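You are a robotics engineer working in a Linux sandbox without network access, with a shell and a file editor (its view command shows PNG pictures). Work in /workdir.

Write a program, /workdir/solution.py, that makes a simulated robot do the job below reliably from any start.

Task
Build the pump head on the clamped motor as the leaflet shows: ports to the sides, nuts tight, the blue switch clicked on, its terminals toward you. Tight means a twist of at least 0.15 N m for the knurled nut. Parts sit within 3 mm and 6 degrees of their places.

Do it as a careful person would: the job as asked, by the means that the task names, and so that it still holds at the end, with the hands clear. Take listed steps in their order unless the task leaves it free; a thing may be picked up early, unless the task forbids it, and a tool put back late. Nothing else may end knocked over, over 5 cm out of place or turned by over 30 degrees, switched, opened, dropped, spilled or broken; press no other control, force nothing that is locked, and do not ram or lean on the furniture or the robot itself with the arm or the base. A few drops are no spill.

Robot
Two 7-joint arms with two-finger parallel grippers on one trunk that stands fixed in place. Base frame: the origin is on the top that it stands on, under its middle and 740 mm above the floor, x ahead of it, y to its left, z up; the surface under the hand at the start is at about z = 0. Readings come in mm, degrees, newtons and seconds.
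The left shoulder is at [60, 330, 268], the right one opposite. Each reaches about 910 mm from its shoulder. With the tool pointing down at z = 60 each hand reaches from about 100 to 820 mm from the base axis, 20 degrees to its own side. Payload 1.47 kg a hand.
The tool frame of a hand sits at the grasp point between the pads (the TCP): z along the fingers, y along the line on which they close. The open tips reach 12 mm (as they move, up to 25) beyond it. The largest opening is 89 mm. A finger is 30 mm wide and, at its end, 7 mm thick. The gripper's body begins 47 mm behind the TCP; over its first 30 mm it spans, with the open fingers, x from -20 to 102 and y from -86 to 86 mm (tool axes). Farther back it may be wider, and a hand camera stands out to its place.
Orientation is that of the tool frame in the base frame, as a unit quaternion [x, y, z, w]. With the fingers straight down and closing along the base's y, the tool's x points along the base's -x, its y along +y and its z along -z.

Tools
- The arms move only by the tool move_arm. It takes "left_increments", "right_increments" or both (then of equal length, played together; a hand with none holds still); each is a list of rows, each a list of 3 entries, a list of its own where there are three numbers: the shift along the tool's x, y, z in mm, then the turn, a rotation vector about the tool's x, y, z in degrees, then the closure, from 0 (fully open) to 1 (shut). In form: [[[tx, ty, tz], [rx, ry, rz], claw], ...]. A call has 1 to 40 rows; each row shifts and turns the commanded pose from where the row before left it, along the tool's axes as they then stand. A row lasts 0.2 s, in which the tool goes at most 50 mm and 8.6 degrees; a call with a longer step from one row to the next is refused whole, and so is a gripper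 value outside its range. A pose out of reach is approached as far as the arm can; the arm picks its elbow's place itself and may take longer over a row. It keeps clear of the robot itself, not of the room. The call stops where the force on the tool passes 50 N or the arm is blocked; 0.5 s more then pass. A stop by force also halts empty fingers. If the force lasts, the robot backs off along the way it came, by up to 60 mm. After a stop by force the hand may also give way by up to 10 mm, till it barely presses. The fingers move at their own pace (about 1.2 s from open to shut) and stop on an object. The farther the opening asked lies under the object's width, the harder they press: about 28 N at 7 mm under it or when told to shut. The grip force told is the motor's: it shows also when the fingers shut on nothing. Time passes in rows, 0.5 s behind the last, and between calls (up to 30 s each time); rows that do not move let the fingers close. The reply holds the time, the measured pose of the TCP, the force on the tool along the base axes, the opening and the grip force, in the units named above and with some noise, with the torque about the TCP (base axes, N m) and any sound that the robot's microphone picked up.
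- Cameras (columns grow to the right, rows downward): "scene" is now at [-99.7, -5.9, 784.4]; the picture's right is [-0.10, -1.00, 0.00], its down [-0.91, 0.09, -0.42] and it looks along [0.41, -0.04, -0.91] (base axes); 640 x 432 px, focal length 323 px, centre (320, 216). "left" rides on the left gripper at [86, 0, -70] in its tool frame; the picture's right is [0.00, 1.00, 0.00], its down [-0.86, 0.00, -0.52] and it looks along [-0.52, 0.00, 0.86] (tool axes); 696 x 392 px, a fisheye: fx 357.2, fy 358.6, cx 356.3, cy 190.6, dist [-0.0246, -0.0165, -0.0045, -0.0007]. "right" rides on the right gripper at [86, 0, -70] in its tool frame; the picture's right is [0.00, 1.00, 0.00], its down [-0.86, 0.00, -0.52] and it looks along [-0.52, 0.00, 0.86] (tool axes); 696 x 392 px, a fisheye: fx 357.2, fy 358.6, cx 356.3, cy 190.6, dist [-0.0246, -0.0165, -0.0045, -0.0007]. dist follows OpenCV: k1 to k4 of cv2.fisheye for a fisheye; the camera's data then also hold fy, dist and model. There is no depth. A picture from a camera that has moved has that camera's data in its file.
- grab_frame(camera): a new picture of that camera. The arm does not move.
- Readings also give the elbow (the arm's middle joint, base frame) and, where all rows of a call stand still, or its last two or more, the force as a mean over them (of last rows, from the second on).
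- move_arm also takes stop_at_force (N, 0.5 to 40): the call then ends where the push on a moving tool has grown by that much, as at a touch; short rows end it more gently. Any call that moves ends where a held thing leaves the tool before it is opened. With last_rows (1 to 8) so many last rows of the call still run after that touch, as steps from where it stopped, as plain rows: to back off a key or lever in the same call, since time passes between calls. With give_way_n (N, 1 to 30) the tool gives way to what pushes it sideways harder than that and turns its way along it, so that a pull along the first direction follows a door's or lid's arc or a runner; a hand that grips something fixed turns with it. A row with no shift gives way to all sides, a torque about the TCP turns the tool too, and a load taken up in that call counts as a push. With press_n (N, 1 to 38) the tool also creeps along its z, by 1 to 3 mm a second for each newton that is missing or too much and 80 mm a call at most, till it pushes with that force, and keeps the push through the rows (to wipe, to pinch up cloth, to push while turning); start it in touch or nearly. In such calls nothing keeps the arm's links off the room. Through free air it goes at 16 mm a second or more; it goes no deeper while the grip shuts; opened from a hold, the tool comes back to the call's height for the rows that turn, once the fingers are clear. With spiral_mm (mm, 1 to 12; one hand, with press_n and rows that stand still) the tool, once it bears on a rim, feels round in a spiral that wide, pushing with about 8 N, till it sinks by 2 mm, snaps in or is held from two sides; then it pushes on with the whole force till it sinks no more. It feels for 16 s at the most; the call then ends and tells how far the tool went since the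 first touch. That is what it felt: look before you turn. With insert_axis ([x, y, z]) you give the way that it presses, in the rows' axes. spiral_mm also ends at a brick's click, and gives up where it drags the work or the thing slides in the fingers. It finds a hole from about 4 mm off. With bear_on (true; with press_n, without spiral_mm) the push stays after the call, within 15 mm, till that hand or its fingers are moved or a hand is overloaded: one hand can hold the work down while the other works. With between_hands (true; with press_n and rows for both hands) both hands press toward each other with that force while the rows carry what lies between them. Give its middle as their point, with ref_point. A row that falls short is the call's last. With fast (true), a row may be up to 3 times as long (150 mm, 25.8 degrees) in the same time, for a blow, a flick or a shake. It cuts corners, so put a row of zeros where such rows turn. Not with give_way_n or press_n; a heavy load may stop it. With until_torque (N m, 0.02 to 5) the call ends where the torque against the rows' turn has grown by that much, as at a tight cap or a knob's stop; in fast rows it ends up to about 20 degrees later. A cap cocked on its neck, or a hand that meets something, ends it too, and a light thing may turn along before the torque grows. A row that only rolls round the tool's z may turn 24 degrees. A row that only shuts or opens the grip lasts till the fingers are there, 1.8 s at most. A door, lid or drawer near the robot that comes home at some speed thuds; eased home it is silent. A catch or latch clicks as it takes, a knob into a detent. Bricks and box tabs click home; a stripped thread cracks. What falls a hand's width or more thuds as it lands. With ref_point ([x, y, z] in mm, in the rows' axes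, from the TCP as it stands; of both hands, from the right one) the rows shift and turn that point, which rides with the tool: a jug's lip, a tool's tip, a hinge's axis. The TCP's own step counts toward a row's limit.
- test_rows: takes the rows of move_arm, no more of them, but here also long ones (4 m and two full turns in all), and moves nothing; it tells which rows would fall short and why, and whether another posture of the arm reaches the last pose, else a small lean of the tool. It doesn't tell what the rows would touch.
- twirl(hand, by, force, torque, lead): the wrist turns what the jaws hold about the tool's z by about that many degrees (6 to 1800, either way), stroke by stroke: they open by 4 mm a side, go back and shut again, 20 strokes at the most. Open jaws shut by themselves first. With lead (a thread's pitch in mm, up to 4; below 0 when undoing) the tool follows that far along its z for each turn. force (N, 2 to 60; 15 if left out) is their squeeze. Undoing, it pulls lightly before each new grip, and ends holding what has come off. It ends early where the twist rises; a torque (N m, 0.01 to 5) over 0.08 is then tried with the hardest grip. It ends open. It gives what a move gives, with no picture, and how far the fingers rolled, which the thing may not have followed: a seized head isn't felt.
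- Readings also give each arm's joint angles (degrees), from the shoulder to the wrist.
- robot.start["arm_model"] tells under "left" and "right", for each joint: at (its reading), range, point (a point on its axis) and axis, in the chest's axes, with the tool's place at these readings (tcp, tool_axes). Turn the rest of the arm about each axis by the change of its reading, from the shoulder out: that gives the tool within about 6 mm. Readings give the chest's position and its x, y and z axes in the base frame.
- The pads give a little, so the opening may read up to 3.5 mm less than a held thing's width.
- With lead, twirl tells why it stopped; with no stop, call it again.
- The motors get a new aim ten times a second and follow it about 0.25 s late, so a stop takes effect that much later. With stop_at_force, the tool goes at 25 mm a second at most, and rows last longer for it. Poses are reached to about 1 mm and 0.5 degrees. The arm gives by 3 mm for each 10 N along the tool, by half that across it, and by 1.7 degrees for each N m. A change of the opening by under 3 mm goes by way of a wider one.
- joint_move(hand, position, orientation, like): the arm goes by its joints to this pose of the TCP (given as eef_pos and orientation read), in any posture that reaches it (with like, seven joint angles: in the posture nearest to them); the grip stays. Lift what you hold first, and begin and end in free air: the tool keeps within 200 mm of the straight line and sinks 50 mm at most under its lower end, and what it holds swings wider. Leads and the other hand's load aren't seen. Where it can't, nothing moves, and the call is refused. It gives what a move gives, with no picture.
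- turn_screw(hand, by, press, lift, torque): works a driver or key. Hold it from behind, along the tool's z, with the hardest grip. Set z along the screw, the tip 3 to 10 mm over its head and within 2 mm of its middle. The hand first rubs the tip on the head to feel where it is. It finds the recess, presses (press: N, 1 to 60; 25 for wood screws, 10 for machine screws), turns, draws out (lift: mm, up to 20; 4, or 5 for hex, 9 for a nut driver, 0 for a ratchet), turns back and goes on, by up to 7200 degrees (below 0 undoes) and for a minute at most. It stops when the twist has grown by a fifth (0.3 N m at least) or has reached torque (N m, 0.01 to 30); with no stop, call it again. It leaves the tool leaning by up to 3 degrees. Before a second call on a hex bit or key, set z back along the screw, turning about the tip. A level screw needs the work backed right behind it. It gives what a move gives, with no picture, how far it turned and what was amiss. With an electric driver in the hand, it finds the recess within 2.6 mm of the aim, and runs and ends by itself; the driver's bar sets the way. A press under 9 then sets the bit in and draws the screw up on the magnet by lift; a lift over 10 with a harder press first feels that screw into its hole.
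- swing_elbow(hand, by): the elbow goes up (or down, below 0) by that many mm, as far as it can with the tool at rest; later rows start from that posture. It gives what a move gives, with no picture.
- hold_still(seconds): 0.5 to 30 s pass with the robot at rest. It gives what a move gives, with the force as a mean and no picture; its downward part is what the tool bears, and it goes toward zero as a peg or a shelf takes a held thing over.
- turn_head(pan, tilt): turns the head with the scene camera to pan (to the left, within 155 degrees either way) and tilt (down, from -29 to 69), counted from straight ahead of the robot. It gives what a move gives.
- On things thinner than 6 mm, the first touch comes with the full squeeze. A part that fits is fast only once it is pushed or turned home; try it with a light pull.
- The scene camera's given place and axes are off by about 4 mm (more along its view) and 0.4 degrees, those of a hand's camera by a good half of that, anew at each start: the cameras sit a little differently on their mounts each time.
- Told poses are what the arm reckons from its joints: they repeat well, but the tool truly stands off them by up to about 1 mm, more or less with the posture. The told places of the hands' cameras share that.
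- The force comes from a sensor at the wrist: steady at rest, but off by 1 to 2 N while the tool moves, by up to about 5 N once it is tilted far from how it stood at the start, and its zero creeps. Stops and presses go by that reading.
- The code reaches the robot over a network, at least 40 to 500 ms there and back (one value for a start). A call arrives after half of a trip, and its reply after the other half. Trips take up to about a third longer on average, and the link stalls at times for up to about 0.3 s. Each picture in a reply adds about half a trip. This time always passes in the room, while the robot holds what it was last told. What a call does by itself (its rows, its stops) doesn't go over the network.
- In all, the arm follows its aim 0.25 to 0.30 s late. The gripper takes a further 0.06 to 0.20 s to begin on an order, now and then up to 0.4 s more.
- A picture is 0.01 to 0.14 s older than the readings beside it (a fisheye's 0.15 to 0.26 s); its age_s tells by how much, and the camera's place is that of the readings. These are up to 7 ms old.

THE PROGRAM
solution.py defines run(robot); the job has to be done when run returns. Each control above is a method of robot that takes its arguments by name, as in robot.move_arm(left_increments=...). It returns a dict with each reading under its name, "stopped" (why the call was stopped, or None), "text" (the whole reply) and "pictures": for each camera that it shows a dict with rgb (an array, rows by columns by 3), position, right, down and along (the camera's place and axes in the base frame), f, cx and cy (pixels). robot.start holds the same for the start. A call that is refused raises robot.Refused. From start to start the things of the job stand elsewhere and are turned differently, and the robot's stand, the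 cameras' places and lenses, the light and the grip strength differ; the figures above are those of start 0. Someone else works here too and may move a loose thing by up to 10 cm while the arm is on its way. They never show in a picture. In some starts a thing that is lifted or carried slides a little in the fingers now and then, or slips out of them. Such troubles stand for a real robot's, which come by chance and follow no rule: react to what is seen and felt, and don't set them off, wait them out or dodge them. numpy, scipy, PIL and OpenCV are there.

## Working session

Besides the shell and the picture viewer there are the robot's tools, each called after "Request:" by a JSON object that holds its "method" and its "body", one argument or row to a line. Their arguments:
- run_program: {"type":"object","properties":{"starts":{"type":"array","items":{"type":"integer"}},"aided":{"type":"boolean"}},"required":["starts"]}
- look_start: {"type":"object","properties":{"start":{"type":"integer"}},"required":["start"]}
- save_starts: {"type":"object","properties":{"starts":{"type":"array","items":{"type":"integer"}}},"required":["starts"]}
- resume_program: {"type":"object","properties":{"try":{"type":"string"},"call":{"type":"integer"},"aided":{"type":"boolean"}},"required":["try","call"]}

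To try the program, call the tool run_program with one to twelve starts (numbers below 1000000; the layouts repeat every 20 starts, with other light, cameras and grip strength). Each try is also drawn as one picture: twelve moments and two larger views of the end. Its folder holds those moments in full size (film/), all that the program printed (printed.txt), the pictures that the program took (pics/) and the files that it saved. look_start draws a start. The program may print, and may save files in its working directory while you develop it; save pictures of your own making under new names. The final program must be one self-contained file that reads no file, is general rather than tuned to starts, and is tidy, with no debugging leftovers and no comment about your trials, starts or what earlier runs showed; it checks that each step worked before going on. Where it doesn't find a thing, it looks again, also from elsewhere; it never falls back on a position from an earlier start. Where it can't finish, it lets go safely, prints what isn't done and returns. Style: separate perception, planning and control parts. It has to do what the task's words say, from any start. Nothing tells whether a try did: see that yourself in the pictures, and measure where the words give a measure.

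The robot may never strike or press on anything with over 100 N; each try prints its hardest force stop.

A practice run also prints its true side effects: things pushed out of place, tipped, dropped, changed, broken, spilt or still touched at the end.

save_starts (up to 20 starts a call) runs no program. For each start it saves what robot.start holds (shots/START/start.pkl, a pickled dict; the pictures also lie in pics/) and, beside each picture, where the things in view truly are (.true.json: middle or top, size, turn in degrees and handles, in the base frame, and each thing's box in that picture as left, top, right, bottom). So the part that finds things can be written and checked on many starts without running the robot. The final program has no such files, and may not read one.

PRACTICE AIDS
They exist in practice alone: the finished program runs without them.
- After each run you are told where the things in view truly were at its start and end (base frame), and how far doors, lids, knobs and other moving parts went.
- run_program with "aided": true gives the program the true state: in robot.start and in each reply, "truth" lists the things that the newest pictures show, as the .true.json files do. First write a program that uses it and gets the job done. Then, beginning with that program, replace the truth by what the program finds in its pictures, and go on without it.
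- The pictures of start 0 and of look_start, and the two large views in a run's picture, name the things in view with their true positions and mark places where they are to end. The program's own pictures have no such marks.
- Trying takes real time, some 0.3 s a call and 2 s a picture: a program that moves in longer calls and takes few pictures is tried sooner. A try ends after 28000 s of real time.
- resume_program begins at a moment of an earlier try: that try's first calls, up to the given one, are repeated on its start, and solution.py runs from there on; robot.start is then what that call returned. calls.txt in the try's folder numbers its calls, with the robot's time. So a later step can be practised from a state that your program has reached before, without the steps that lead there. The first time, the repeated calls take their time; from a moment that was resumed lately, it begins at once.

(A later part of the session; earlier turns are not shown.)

View /workdir/tmp/m0.png

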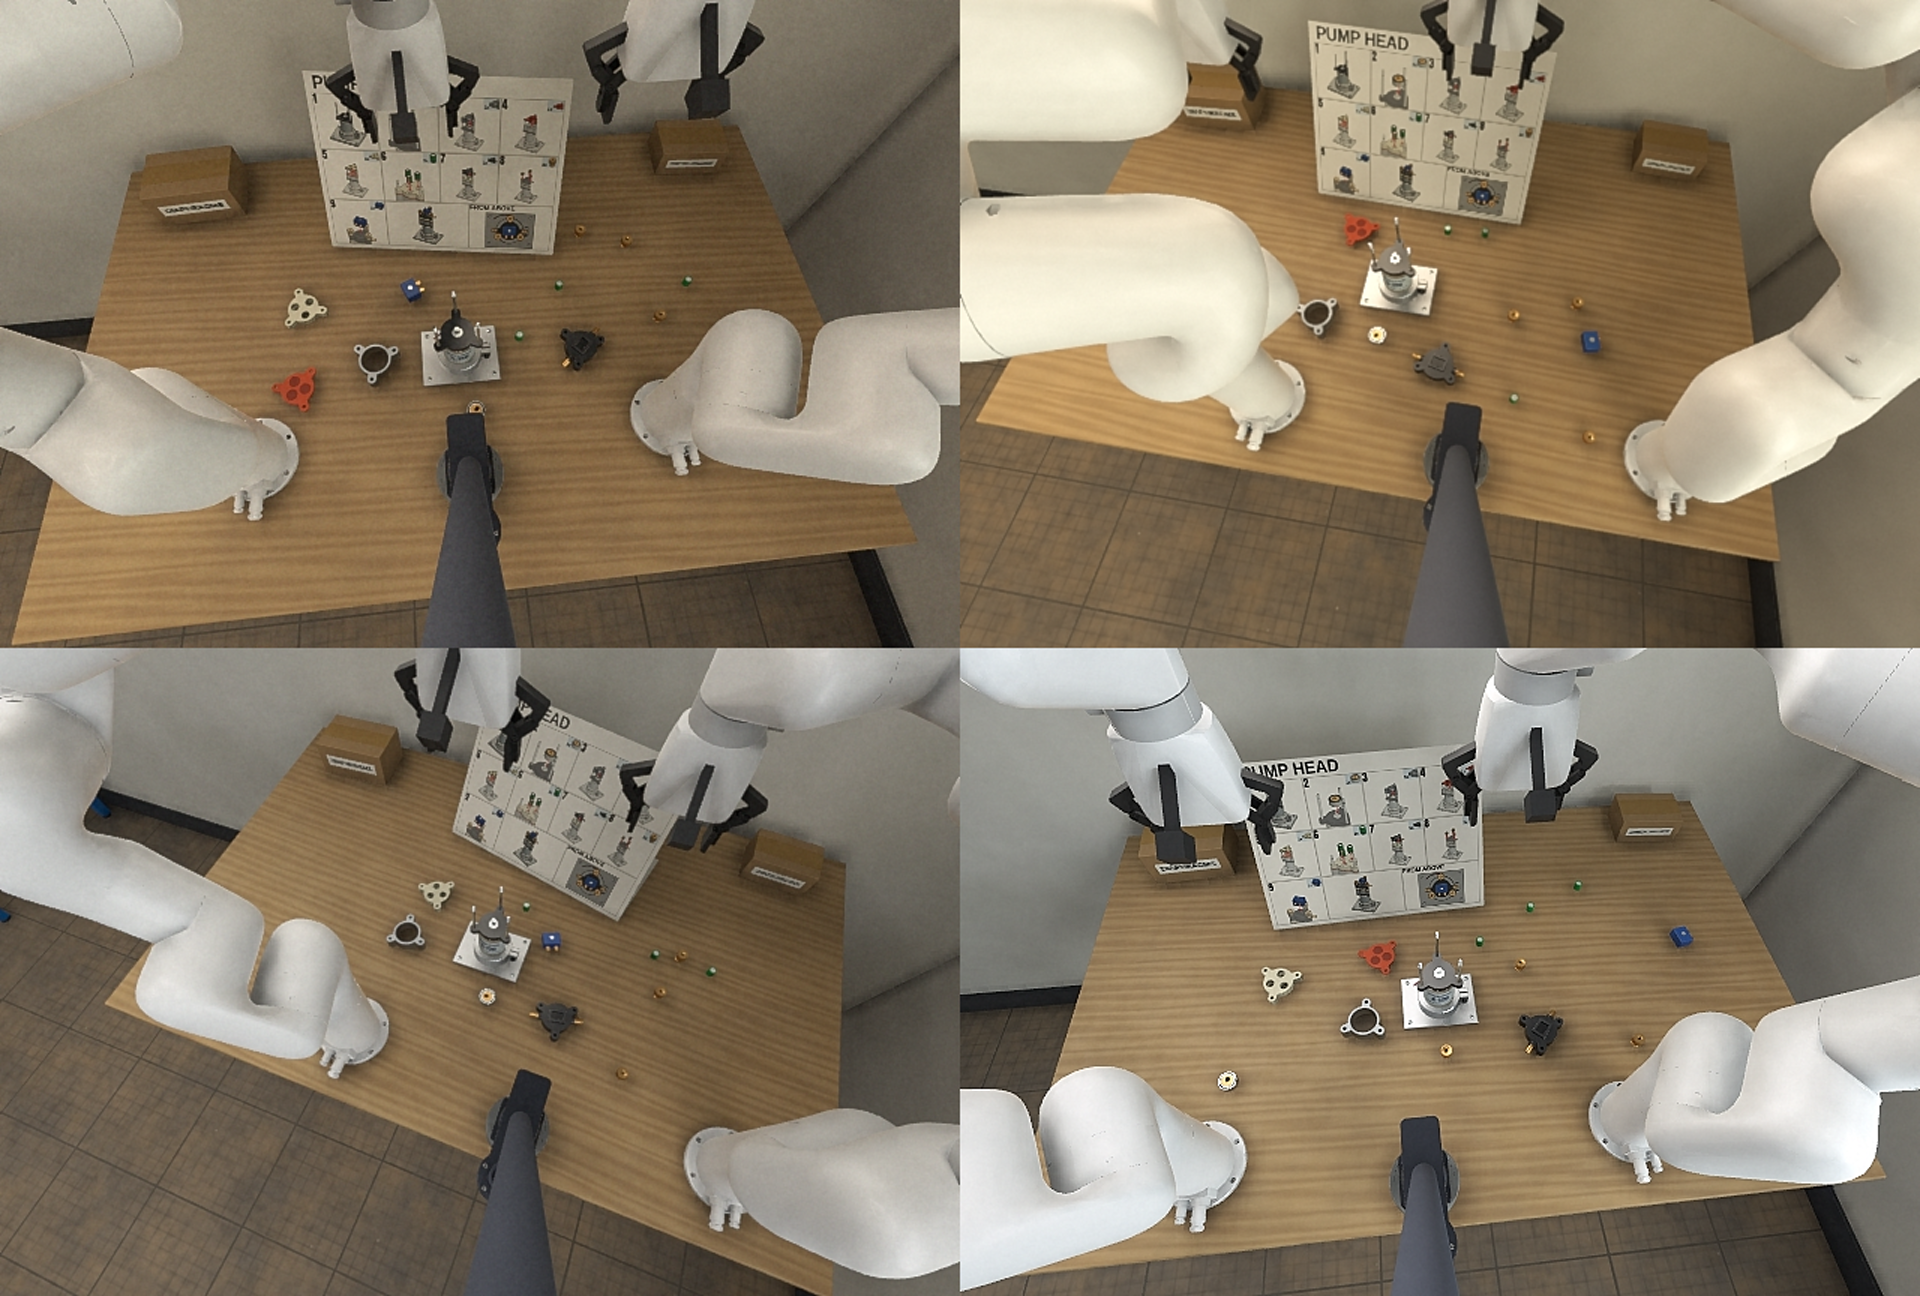

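Request:
{"method": "look_start", "body": {
  "start": 3
}}

```text
clock: 0.0
left_eef_pos: [338.6, 196.5, 380.5]
left_orientation: [0.0, 1.0, 0.0, 0.0]
left_contact_force: [0.0, 0.0, 0.0]
left_ft_torque: [0.0, 0.0, 0.0]
left_finger_gap: 88.7
left_grasp_force: 0.1
left_joint angles: [63.6, -36.2, -24.8, 120.2, -14.4, 93.3, -137.7]
left_elbow: [19.9, 460.8, 533.0]
right_eef_pos: [364.4, -142.9, 379.1]
right_orientation: [0.0, 1.0, 0.0, 0.0]
right_contact_force: [0.0, 0.0, 0.0]
right_ft_torque: [0.0, 0.0, 0.0]
right_finger_gap: 88.7
right_grasp_force: 0.2
right_joint angles: [57.6, -24.3, -19.7, 114.1, -8.0, 88.9, -140.3]
right_elbow: [35.0, -402.9, 554.9]
chest position: [0.1, -0.1, 268.0]
chest axes: [[1.0, 0.0004, 0.0], [-0.0004, 1.0, 0.0], [0.0, 0.0, 1.0]]
head pan, tilt: [-6.1, 60.1]
pictures: runs/002_start3/pics/000_scene.png, runs/002_start3/pics/000_right.png, runs/002_start3/pics/000_left.png
```

View /workdir/tmp/m4.png

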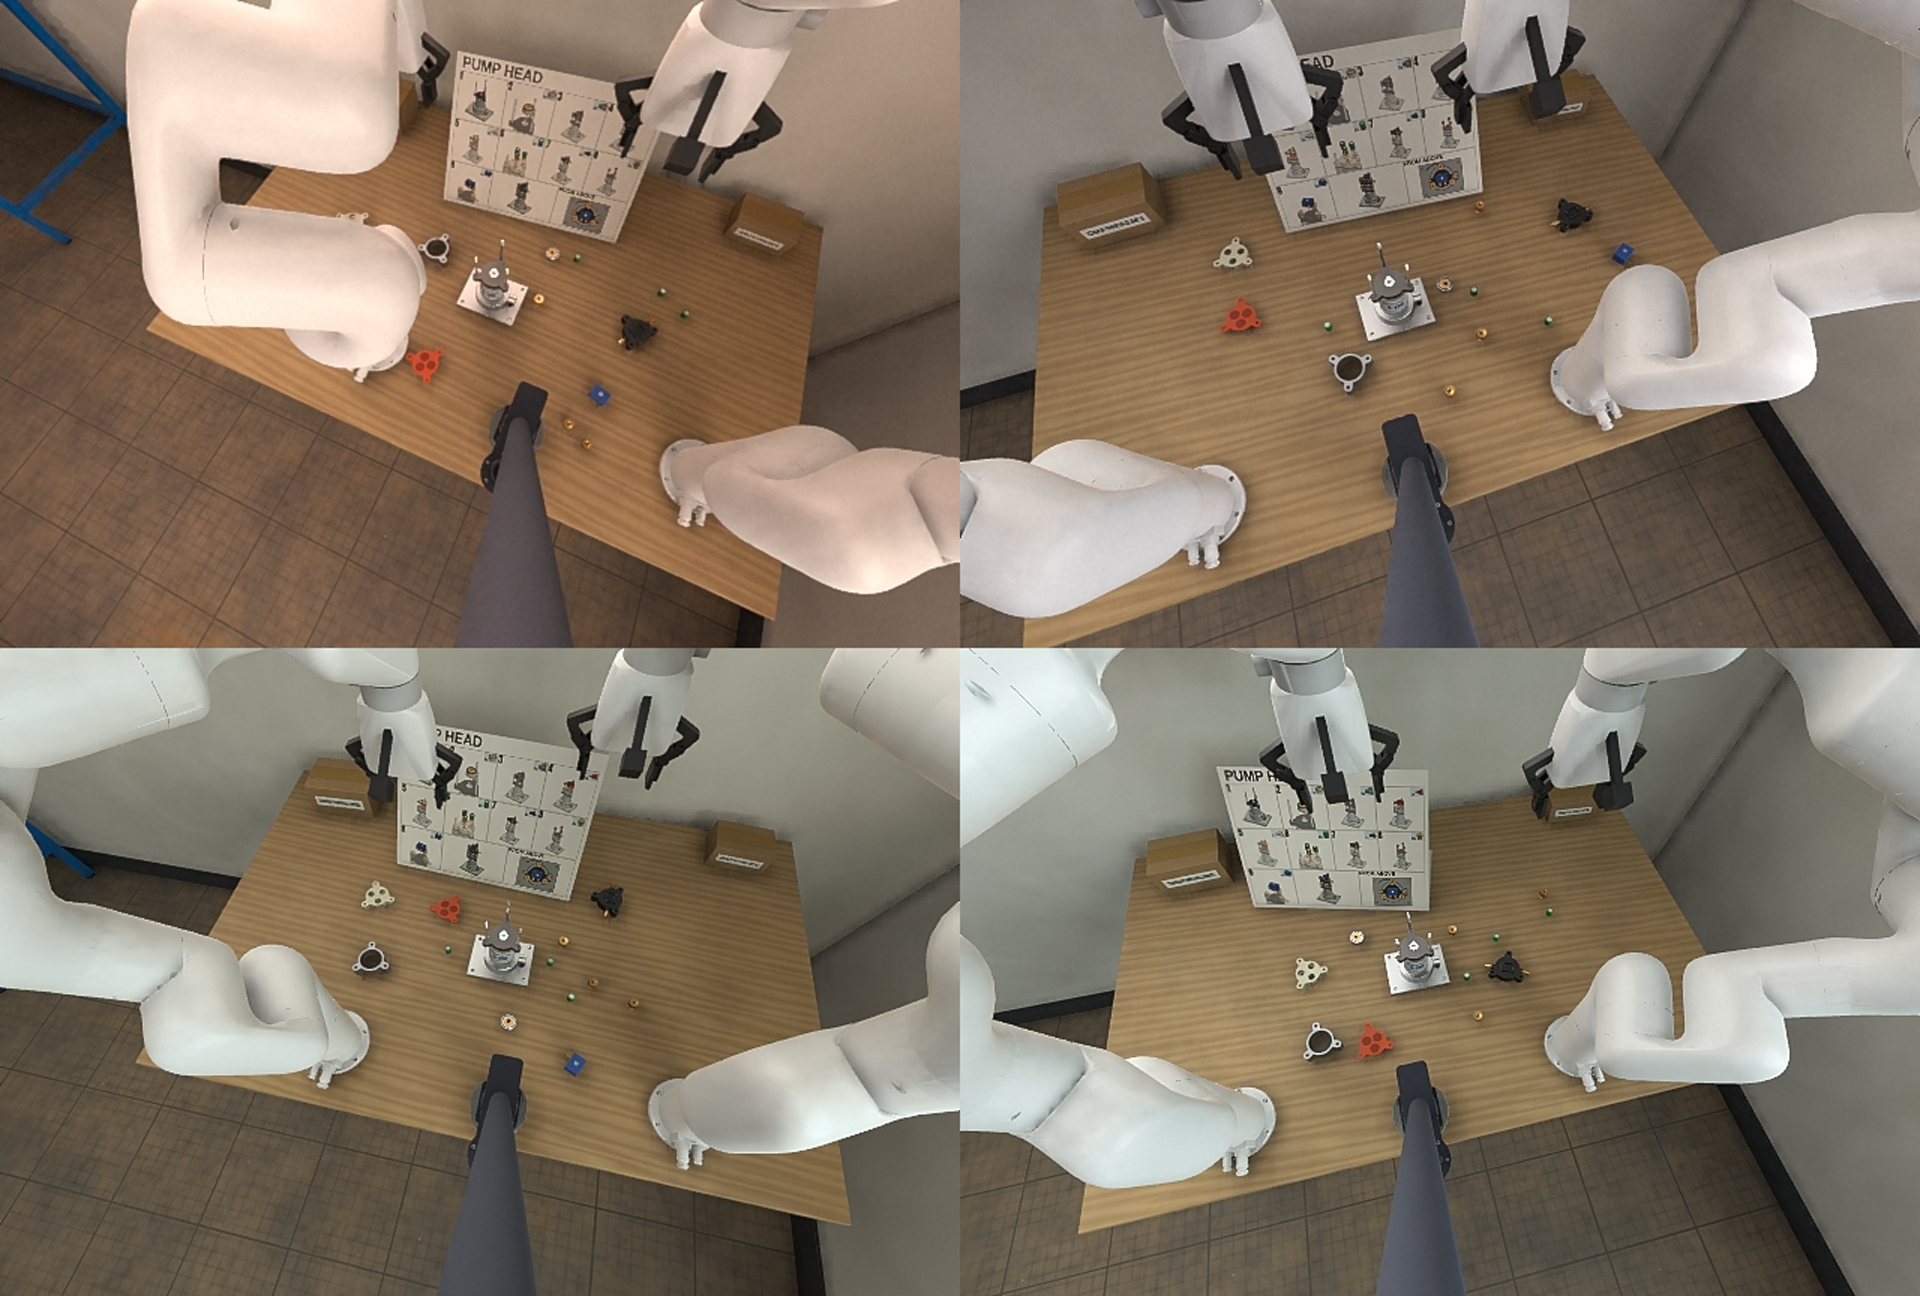

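View /workdir/tmp/m8.png

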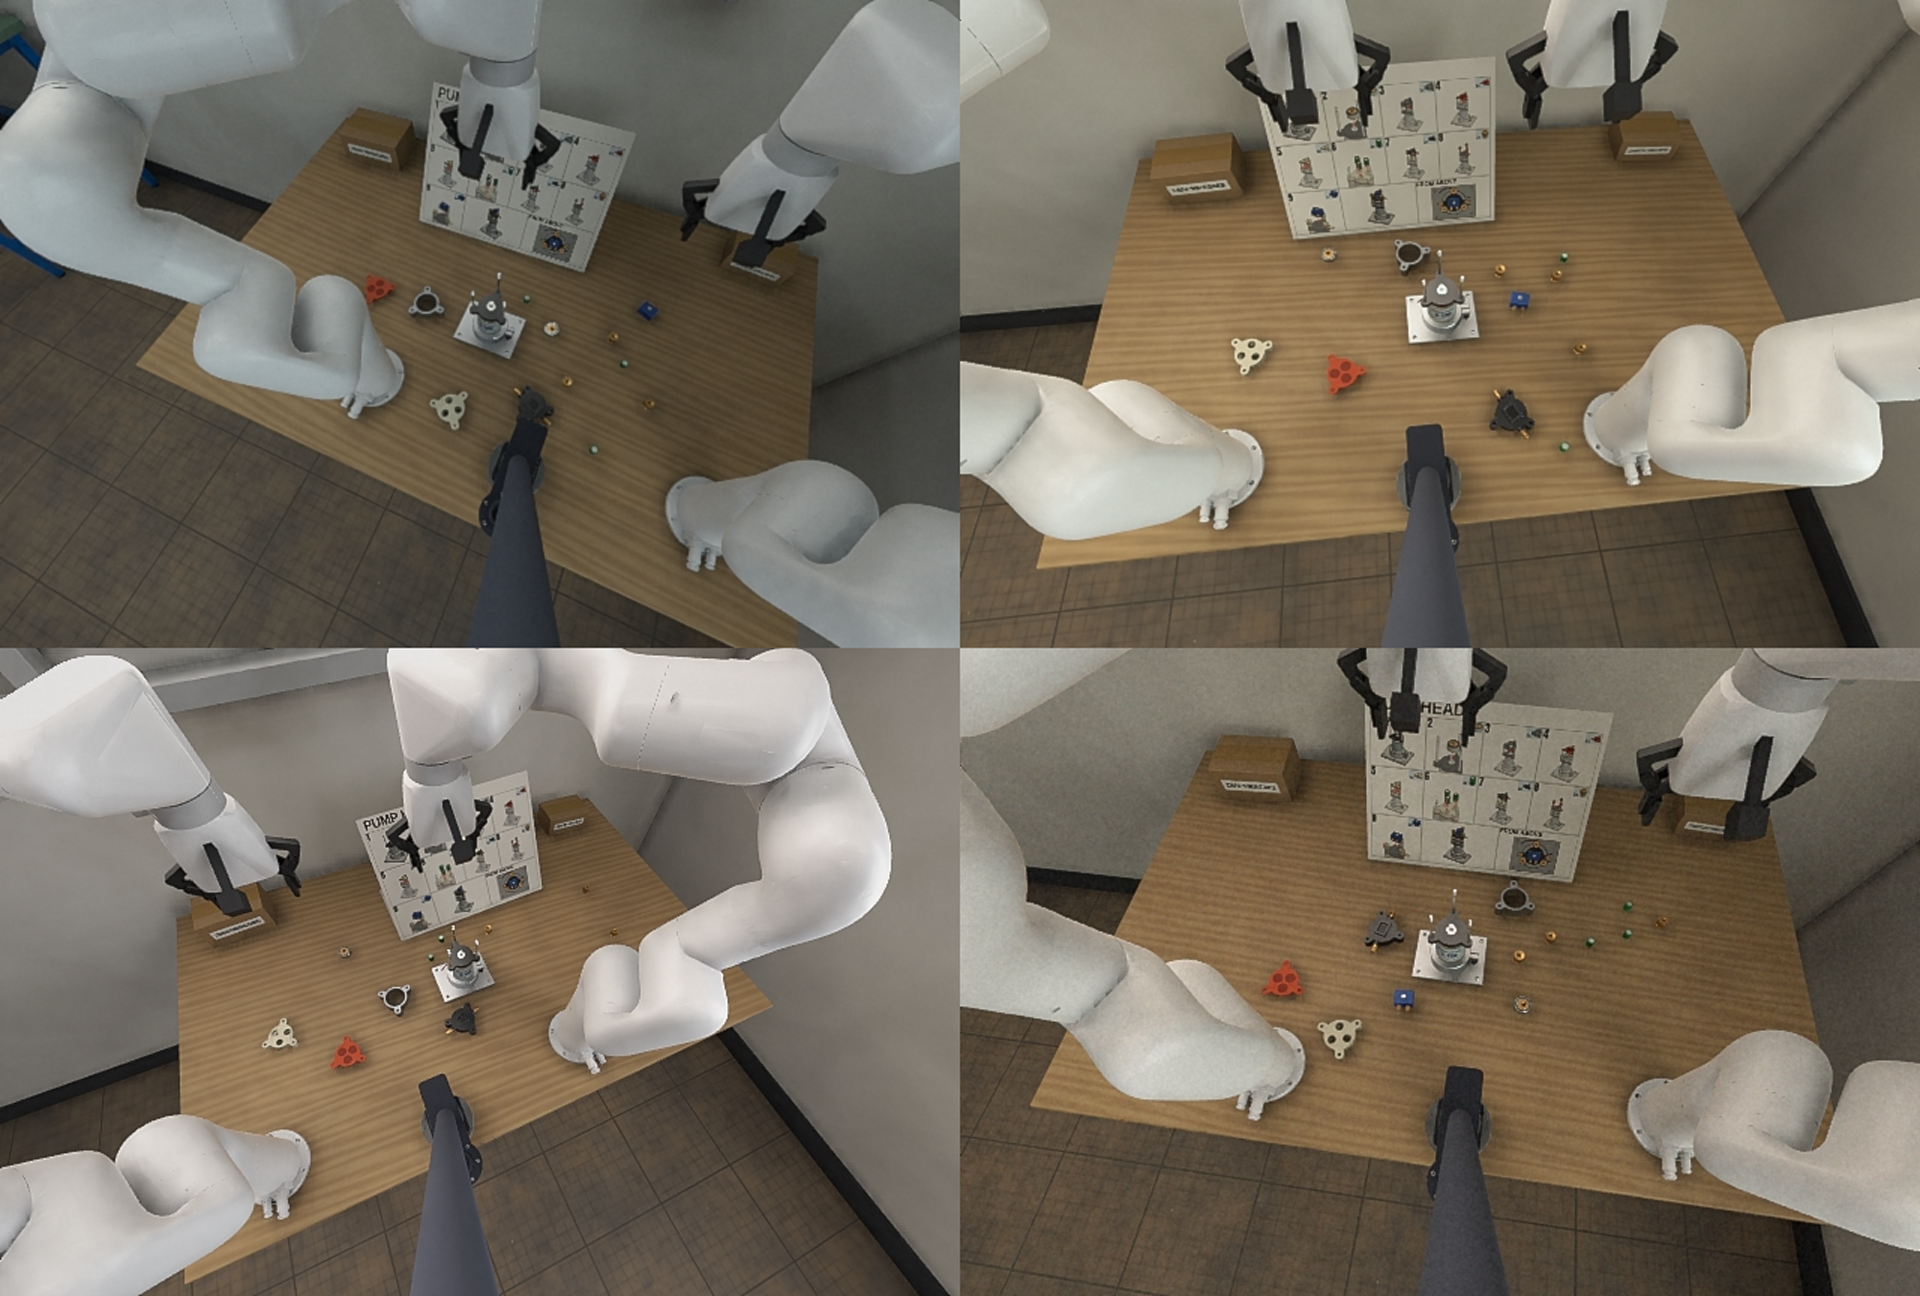

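```bash
cd /workdir; mkdir -p exp; cat > exp/lib0.py <<'E'
import numpy as np, cv2, pickle, json
from scipy.spatial.transform import Rotation as Rot

DOWN = np.diag([-1.0, 1.0, -1.0])
def Rz(a): return Rot.from_euler('z', a, degrees=True).as_matrix()
def Ry(a): return Rot.from_euler('y', a, degrees=True).as_matrix()
def Rx(a): return Rot.from_euler('x', a, degrees=True).as_matrix()
CAMP = np.array([86., 0, -70]); CAMA = np.array([-0.5175, 0, 0.8556])

class Arm:
    def __init__(s, robot, side):
        s.r = robot; s.side = side; s.claw = 0.0; s.last = robot.start; s.sync(robot.start)
    def sync(s, rep):
        s.p = np.array(rep[s.side + '_eef_pos'], float); s.R = Rot.from_quat(rep[s.side + '_orientation']).as_matrix()
    def rows(s, p, R=None, claw=None, step=45, astep=8, n=None):
        R = s.R if R is None else R
        claw = s.claw if claw is None else claw
        p = np.array(p, float)
        rv = Rot.from_matrix(s.R.T @ R).as_rotvec(degrees=True)
        n = n or int(max(1, np.ceil(np.linalg.norm(p - s.p) / step), np.ceil(np.linalg.norm(rv) / astep)))
        out = []; Rk = s.R; d = (p - s.p) / n; dR = Rot.from_rotvec(rv / n, degrees=True).as_matrix()
        for k in range(n):
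            out.append([(Rk.T @ d).tolist(), (rv / n).tolist(), float(claw)]); Rk = Rk @ dR
        s.p = p; s.R = R; s.claw = claw
        return out
    def send(s, rows, **kw):
        for i in range(0, len(rows), 40):
            rep = s.r.move_arm(**{s.side + '_increments': rows[i:i + 40]}, **kw)
            s.last = rep
            if rep['stopped']:
                print('STOPPED', rep['stopped']); s.sync(rep); break
        return rep
    def go(s, p, R=None, claw=None, step=45, astep=8, n=None, **kw):
        return s.send(s.rows(p, R, claw, step, astep, n), **kw)
    def look(s, target, dist, R):
        p = np.array(target, float) - R @ (CAMP + dist * CAMA)
        return s.go(p, R)
    def st(s, tag='', rep=None):
        r = rep or s.last; k = s.side + '_'
        Rm = Rot.from_quat(r[k + 'orientation']).as_matrix()
        print(tag, 't', r['clock'], 'pos', r[k + 'eef_pos'], 'err', np.round(np.array(r[k + 'eef_pos']) - s.p, 1), np.round(Rot.from_matrix(Rm @ s.R.T).as_rotvec(degrees=True), 2), 'F', r[k + 'contact_force'], 'T', r[k + 'ft_torque'], 'gap', r[k + 'finger_gap'], 'g', r[k + 'grasp_force'], 'q', r[k + 'joint angles'])
def thing(rep, name):
    t = rep['truth']
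    t = t['things'] if isinstance(t, dict) else t
    return [x for x in t if x['name'] == name]
E
cat > exp/e1.py <<'E'
def run(robot):
    print(robot.start['truth'])
    L = Arm(robot, 'left'); Rr = Arm(robot, 'right')
    rep = Rr.go([300, -400, 380]); print(rep['text']); print(rep.keys(), rep['pictures'].keys()); Rr.st()
    lf = thing(robot.start, 'leaflet')[0]
    c = np.array(lf['centre']) + [-30, 0, 0]; Q = Rz(lf['yaw'] + 90)
    up = Q @ np.array([0.45, 0, 0.89]); left = Q @ np.array([0, 1., 0])
    R = Q @ Ry(-25) @ DOWN
    for v in (90, 0, -75):
        for u in (150, 50, -50, -150)[::(1 if v else -1)]:
            rep = L.look(c + up * v + left * u, 165, R); L.st()
            rep = robot.grab_frame(camera='left')
    print(rep['text'], rep.keys())
E
cat exp/lib0.py exp/e1.py > solution.py
```

```text
(no output)
```

Request:
{"method": "run_program", "body": {
  "starts": [3],
  "aided": true
}}

```text
start 3: the program ran to its end; ended at 32 s after 25 calls; force stops 0; side effects: none; picture: runs/003_start3/film.png
truly, at the start (base frame, mm): cam bearing middle [185.0, 308.0, 6.0], turned -179.0 degrees; drive housing middle [274.0, 82.0, 12.0], turned -99.0 degrees; pump diaphragm middle [408.0, 46.0, 6.0], turned -135.0 degrees; valve plate middle [368.0, 230.0, 6.0], turned -165.0 degrees; check valve middle [418.0, -141.0, 9.0], turned -48.0 degrees; check valve middle [491.0, -254.0, 9.0], turned 170.0 degrees; check valve middle [538.0, -364.0, 9.0], turned -135.0 degrees; head cover middle [228.0, -215.0, 12.0], turned -41.0 degrees; knurled nut middle [190.0, -382.0, 11.0], turned -61.0 degrees; knurled nut middle [200.0, -53.0, 11.0], turned 131.0 degrees; knurled nut middle [358.0, -208.0, 11.0], turned 15.0 degrees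; pressure switch middle [389.0, -534.0, 13.0], turned 9.0 degrees; leaflet middle [595.0, 51.0, 133.0], turned -87.0 degrees
truly, at the end (base frame, mm): cam bearing middle [185.0, 308.0, 6.0], turned -179.0 degrees; drive housing middle [274.0, 82.0, 12.0], turned -99.0 degrees; pump diaphragm middle [408.0, 46.0, 6.0], turned -135.0 degrees; valve plate middle [368.0, 230.0, 6.0], turned -165.0 degrees; check valve middle [418.0, -141.0, 9.0], turned -48.0 degrees; check valve middle [491.0, -254.0, 9.0], turned 170.0 degrees; check valve middle [538.0, -364.0, 9.0], turned -135.0 degrees; head cover middle [228.0, -215.0, 12.0], turned -41.0 degrees; knurled nut middle [190.0, -382.0, 11.0], turned -61.0 degrees; knurled nut middle [200.0, -53.0, 11.0], turned 131.0 degrees; knurled nut middle [358.0, -208.0, 11.0], turned 15.0 degrees; pressure switch middle [389.0, -534.0, 13.0], turned 9.0 degrees; leaflet middle [595.0, 51.0, 133.0], turned -87.0 degrees
, 'chest position', 'chest axes', 'head pan, tilt', 'truth', 'pictures']) dict_keys([])
 t 2.8 pos [300.9, -399.3, 379.8] err [ 0.9  0.7 -0.2] [0.   0.   0.11] F [-0.2, -0.1, -0.2] T [0.01, -0.03, -0.01] gap 88.7 g 0.1 q [44.5, -55.7, -29.7, 125.5, -25.1, 104.9, -160.2]
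 t 4.9 pos [568.0, 201.7, 277.2] err [-0.1  0.3 -0.7] [ 0.16  0.05 -0.03] F [-0.3, -0.3, -0.1] T [0.03, -0.04, 0.02] gap 88.7 g 0.1 q [61.3, -9.2, -42.9, 124.1, -22.9, 41.1, -145.0]
 t 7.3 pos [573.4, 101.8, 277.3] err [ 0.1  0.3 -0.6] [ 0.17 -0.18 -0.03] F [-0.4, -0.4, 0.1] T [0.05, -0.04, 0.03] gap 88.7 g 0.0 q [64.6, 1.7, -37.3, 115.1, -17.1, 42.9, -139.0]
 t 9.7 pos [578.9, 2.3, 277.3] err [ 0.3  0.7 -0.6] [ 0.14 -0.18  0.08] F [-0.6, 0.2, 0.4] T [-0.01, -0.07, 0.0] gap 88.7 g 0.1 q [69.8, 15.1, -36.7, 100.9, -9.0, 47.4, -136.4]
 t 11.9 pos [584.1, -97.6, 278.0] err [0.3 0.6 0.1] [ 0.14 -0.18  0.08] F [-0.2, -0.1, 0.3] T [0.02, -0.04, 0.02] gap 88.7 g 0.0 q [67.1, 29.9, -30.7, 79.8, -3.6, 55.8, -133.2]
 t 13.9 pos [543.5, -99.9, 198.6] err [0.1 0.4 0.8] [ 0.03 -0.32  0.06] F [-0.2, -0.2, 0.1] T [0.04, -0.02, 0.03] gap 88.7 g 0.1 q [74.5, 28.2, -33.4, 96.4, -5.8, 42.8, -126.7]
 t 16.3 pos [537.4, -0.2, 197.5] err [-0.7  0.3 -0.3] [ 0.17 -0.18 -0.03] F [-0.2, -0.1, 0.1] T [0.03, -0.03, 0.01] gap 88.7 g 0.0 q [73.9, 13.9, -37.0, 115.6, -14.5, 35.1, -127.4]
 t 18.5 pos [532.1, 99.6, 197.5] err [-0.8  0.2 -0.3] [ 0.06 -0.18 -0.06] F [-0.4, 0.0, -0.2] T [0.01, -0.07, 0.0] gap 88.7 g 0.0 q [69.8, 0.7, -40.9, 129.4, -25.1, 30.8, -128.6]
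 t 20.7 pos [526.8, 199.2, 197.1] err [-0.9 -0.  -0.7] [-0.03 -0.18 -0.19] F [0.0, -0.3, 0.5] T [0.05, 0.02, 0.03] gap 88.7 g 0.0 q [67.1, -11.6, -49.4, 138.4, -36.0, 29.6, -132.2]
 t 23.5 pos [494.8, 196.8, 131.5] err [ 0.8 -0.7  0.5] [ 0.06 -0.18 -0.06] F [-0.5, -0.2, 0.1] T [0.03, -0.06, 0.02] gap 88.7 g 0.0 q [63.5, -6.2, -47.9, 147.0, -44.0, 17.6, -122.2]
 t 25.9 pos [499.7, 97.2, 131.3] err [ 0.5 -0.4  0.3] [ 0.17 -0.18 -0.03] F [0.0, -0.4, -0.4] T [0.06, -0.03, 0.03] gap 88.7 g 0.0 q [69.2, 4.5, -39.7, 137.7, -32.0, 20.5, -118.6]
 t 29.0 pos [504.6, -1.5, 130.9] err [ 0.2  0.7 -0.1] [ 0.06 -0.18 -0.06] F [-0.6, 0.3, 0.0] T [-0.03, -0.07, -0.02] gap 88.7 g 0.1 q [74.3, 16.4, -35.1, 124.2, -19.4, 25.4, -118.9]
 t 31.2 pos [510.1, -101.8, 130.0] err [ 0.4  0.3 -1. ] [ 0.16 -0.07 -0.03] F [-0.3, 0.3, 0.0] T [-0.05, -0.03, -0.02] gap 88.7 g 0.2 q [72.6, 28.8, -27.3, 105.2, -13.0, 34.1, -117.2]
taken dict_keys(['stopped', 'text', 'taken', 'truth', 'pictures'])
```

```bash
cd /workdir; ls runs/003_start3 runs/003_start3/*/; head -c 5000 runs/003_start3/printed.txt | tail -c 2200; head -5 runs/003_start3/calls.txt; python3 - <<'E'
import cv2,glob,numpy as np
fs=sorted(glob.glob('runs/003_start3/pics/*left.png'))
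print(fs)
fs=fs[-12:]
ims=[cv2.resize(cv2.imread(f)[::-1,::-1][60:340,180:500],None,fx=1.5,fy=1.5,interpolation=cv2.INTER_CUBIC) for f in fs]
m=np.vstack([np.hstack(ims[0:4]),np.hstack(ims[4:8][::-1]),np.hstack(ims[8:12])])
cv2.imwrite('tmp/leaf.png',m)
E
```

```text
runs/003_start3:
calls.txt
film
film.png
pics
printed.txt
solution.py

runs/003_start3/film/:
00_0s.png
01_5s.png
02_5s.png
03_12s.png
04_12s.png
05_18s.png
06_18s.png
07_24s.png
08_24s.png
09_29s.png
10_29s.png
11_32s.png

runs/003_start3/pics/:
000_left.json
000_left.png
000_right.json
000_right.png
000_scene.json
000_scene.png
003_left.json
003_left.png
006_left.json
006_left.png
008_left.json
008_left.png
011_left.json
011_left.png
013_left.json
013_left.png
015_left.json
015_left.png
018_left.json
018_left.png
020_left.json
020_left.png
023_left.json
023_left.png
025_left.json
025_left.png
028_left.json
028_left.png
030_left.json
030_left.png
 'right_orientation', 'right_contact_force', 'right_ft_torque', 'right_finger_gap', 'right_grasp_force', 'right_joint angles', 'right_elbow', "right joints allow a turn about the tool's z of", 'chest position', 'chest axes', 'head pan, tilt', 'truth', 'pictures']) dict_keys([])
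 t 2.8 pos [300.9, -399.3, 379.8] err [ 0.9  0.7 -0.2] [0.   0.   0.11] F [-0.2, -0.1, -0.2] T [0.01, -0.03, -0.01] gap 88.7 g 0.1 q [44.5, -55.7, -29.7, 125.5, -25.1, 104.9, -160.2]
 t 4.9 pos [568.0, 201.7, 277.2] err [-0.1  0.3 -0.7] [ 0.16  0.05 -0.03] F [-0.3, -0.3, -0.1] T [0.03, -0.04, 0.02] gap 88.7 g 0.1 q [61.3, -9.2, -42.9, 124.1, -22.9, 41.1, -145.0]
 t 7.3 pos [573.4, 101.8, 277.3] err [ 0.1  0.3 -0.6] [ 0.17 -0.18 -0.03] F [-0.4, -0.4, 0.1] T [0.05, -0.04, 0.03] gap 88.7 g 0.0 q [64.6, 1.7, -37.3, 115.1, -17.1, 42.9, -139.0]
 t 9.7 pos [578.9, 2.3, 277.3] err [ 0.3  0.7 -0.6] [ 0.14 -0.18  0.08] F [-0.6, 0.2, 0.4] T [-0.01, -0.07, 0.0] gap 88.7 g 0.1 q [69.8, 15.1, -36.7, 100.9, -9.0, 47.4, -136.4]
 t 11.9 pos [584.1, -97.6, 278.0] err [0.3 0.6 0.1] [ 0.14 -0.18  0.08] F [-0.2, -0.1, 0.3] T [0.02, -0.04, 0.02] gap 88.7 g 0.0 q [67.1, 29.9, -30.7, 79.8, -3.6, 55.8, -133.2]
 t 13.9 pos [543.5, -99.9, 198.6] err [0.1 0.4 0.8] [ 0.03 -0.32  0.06] F [-0.2, -0.2, 0.1] T [0.04, -0.02, 0.03] gap 88.7 g 0.1 q [74.5, 28.2, -33.4, 96.4, -5.8, 42.8, -126.7]
 t 16.3 pos [537.4, -0.2, 197.5] err [-0.7  0.3 -0.3] [ 0.17 -0.18 -0.03] F [-0.2, -0.1, 0.1] T [0.03, -0.03, 0.01] gap 88.7 g 0.0 q [73.9, 13.9, -37.0, 115.6, -14.5, 35.1, -127.4]
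 t 18.5 pos [532.1, 99.6, 197.5] err [-0.8  0.2 -0.3] [ 0.06 -0.18 -0.06] F [-0.4, 0.0, -0.2] T [0.01, -0.07, 0.0] gap 88.7 g 0.0 q [69.8, 0.7, -40.9, 129.4, -25.1, 30.8, -128.6]
 t 20.7 pos [526.8, 199.2, 197.1] err [-0.9 -0.  -0.7] [-0.03 -0.18 -0.19] F [0.0, -0.3, 0.5] T [0.05, 0.02, 0.03] gap 88.7 g 0.0 q [67.1, -11.6, -49.4, 138.4, -36.0, 29.6, -132.2]
 t 23.5 pos [494.8, 196.8, 131.5] err [ 0.8 -0.7  0.5] [ 0.06 -0.18 -0.06] F [-0.5, -0.2, 0.1] T [0.03, -0.06, 0.02] gap 88.7 g 0.0 q [63.5, -6.2, -47.9, 147.0, -44.0, 17.6, -122.2]
 t 25.9 pos [499.7, 97.2, 131.3] err [ 0.5 -0.4  0.3] [ 0.17 -0.18 -0.03] F [0.0, -0.4, -0.4] T [0.06, -0.03, 0.03] gap 881 2.8 s move_arm
2 4.9 s move_arm
3 5.4 s grab_frame
4 7.3 s move_arm
5 7.9 s grab_frame
['runs/003_start3/pics/000_left.png', 'runs/003_start3/pics/003_left.png', 'runs/003_start3/pics/006_left.png', 'runs/003_start3/pics/008_left.png', 'runs/003_start3/pics/011_left.png', 'runs/003_start3/pics/013_left.png', 'runs/003_start3/pics/015_left.png', 'runs/003_start3/pics/018_left.png', 'runs/003_start3/pics/020_left.png', 'runs/003_start3/pics/023_left.png', 'runs/003_start3/pics/025_left.png', 'runs/003_start3/pics/028_left.png', 'runs/003_start3/pics/030_left.png']
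```

View /workdir/tmp/leaf.png

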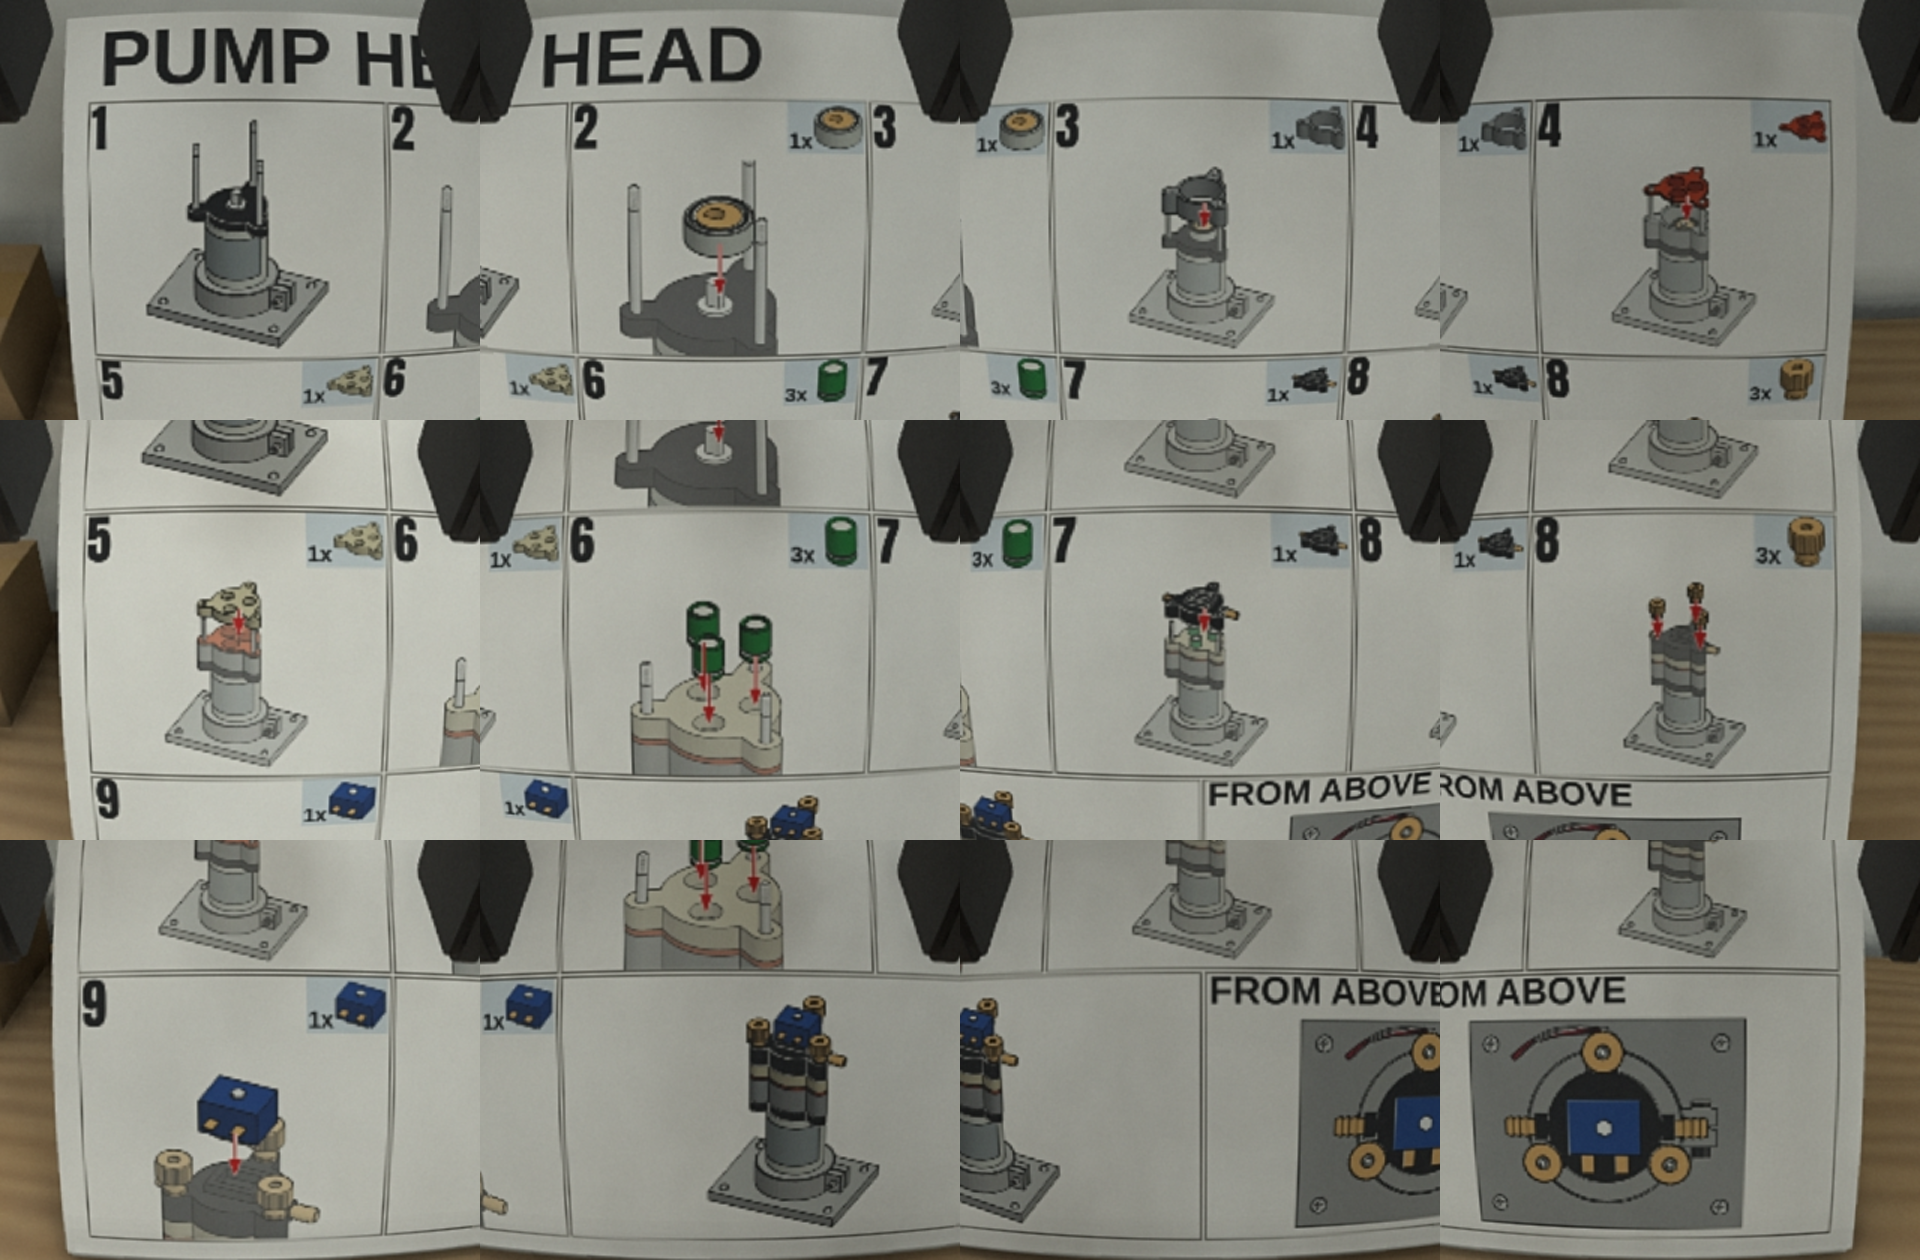

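```bash
cd /workdir; grep -a -A22 "^clock" runs/003_start3/printed.txt | head -30 | cut -c1-300; cat > exp/e2.py <<'E'
def run(robot):
    A = {'left': Arm(robot, 'left'), 'right': Arm(robot, 'right')}
    out = []
    def shot(side, tag):
        A[side].go(A[side].p, n=1)
        rep = robot.grab_frame(camera=side)
        out.append((tag, rep['pictures'][side], {k: v for k, v in A[side].last.items() if k not in ('pictures', 'truth')}))
    A['right'].go([300, -400, 380])
    L = A['left']; Rr = A['right']
    m = np.array([315, -50, 110.])
    for yaw in (0, -60, -120):
        L.go(np.append(L.p[:2], 300))
        R = Rz(yaw) @ Ry(31) @ DOWN
        L.look(m + [0, 0, 60], 220, R); L.look(m, 190, R); shot('left', 'motor')
        R = Rz(yaw) @ DOWN
        L.look(m, 220, R); shot('left', 'motor'); L.st()
    L.go(np.append(L.p[:2], 300))
    for name in ('drive housing', 'valve plate', 'cam bearing'):
        c = np.array(thing(robot.start, name)[0]['centre'])
        for yaw in (0, 60):
            R = Rz(yaw) @ Ry(31) @ DOWN
            if yaw == 0: L.look(c, 380 if name == 'drive housing' else 200, R)
            L.look(c, 135, R); shot('left', name)
            L.look(c, 125, Rz(yaw) @ DOWN); shot('left', name); L.st()
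    c = np.array(thing(robot.start, 'pump diaphragm')[0]['centre'])
    R = Rz(0) @ Ry(31) @ DOWN
    L.look(c + [0, 80, 0], 380, R); L.look(c + [0, 60, 0], 140, R); shot('left', 'pump diaphragm')
    L.go(np.append(L.p[:2], 300))
    L.go([300, 300, 350], DOWN)
    for name, i in (('head cover', 0), ('knurled nut', 2), ('check valve', 1), ('pressure switch', 0)):
        c = np.array(thing(robot.start, name)[i]['centre'])
        for yaw in (0, -60) + ((60, 120) if name == 'pressure switch' else ()):
            if name == 'head cover' and yaw: yaw = 15
            if name == 'knurled nut' and yaw: yaw = 15
            R = Rz(yaw) @ Ry(31) @ DOWN
            if yaw == 0: Rr.look(c, 250, R)
            Rr.look(c, 135, R); shot('right', name)
            Rr.look(c, 125, Rz(yaw) @ DOWN); shot('right', name); Rr.st()
    pickle.dump(out, open('closeups.pkl', 'wb'))
E
cat exp/lib0.py exp/e2.py > solution.py
```

```text
clock: 2.8
left_eef_pos: [338.6, 196.5, 380.4]
left_orientation: [0.0, 1.0, 0.0, 0.0]
left_contact_force: [0.0, -0.3, 0.1]
left_ft_torque: [0.05, 0.0, 0.01]
left_finger_gap: 88.7
left_grasp_force: 0.0
left_joint angles: [63.6, -36.3, -24.8, 120.2, -14.4, 93.3, -137.7]
left_elbow: [19.9, 461.0, 532.1]
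right_eef_pos: [300.9, -399.3, 379.8]
right_orientation: [-0.001, 1.0, 0.0, 0.0]
right_contact_force: [-0.2, -0.1, -0.2]
right_ft_torque: [0.01, -0.03, -0.01]
right_finger_gap: 88.7
right_grasp_force: 0.1
right_joint angles: [44.5, -55.7, -29.7, 125.5, -25.1, 104.9, -160.2]
right_elbow: [-75.8, -500.0, 470.9]
right joints allow a turn about the tool's z of: [360.0, -80.0]
chest position: [0.1, -0.1, 268.0]
chest axes: [[1.0, 0.0, 0.0], [0.0, 1.0, 0.0], [0.0, 0.0, 1.0]]
head pan, tilt: [-6.1, 60.1]
dict_keys(['stopped', 'text', 'clock', 'left_eef_pos', 'left_orientation', 'left_contact_force', 'left_ft_torque', 'left_finger_gap', 'left_grasp_force', 'left_joint angles', 'left_elbow', 'right_eef_pos', 'right_orientation', 'right_contact_force', 'right_ft_torque', 'right_finger_gap', 'right_gras
 t 2.8 pos [300.9, -399.3, 379.8] err [ 0.9  0.7 -0.2] [0.   0.   0.11] F [-0.2, -0.1, -0.2] T [0.01, -0.03, -0.01] gap 88.7 g 0.1 q [44.5, -55.7, -29.7, 125.5, -25.1, 104.9, -160.2]
```

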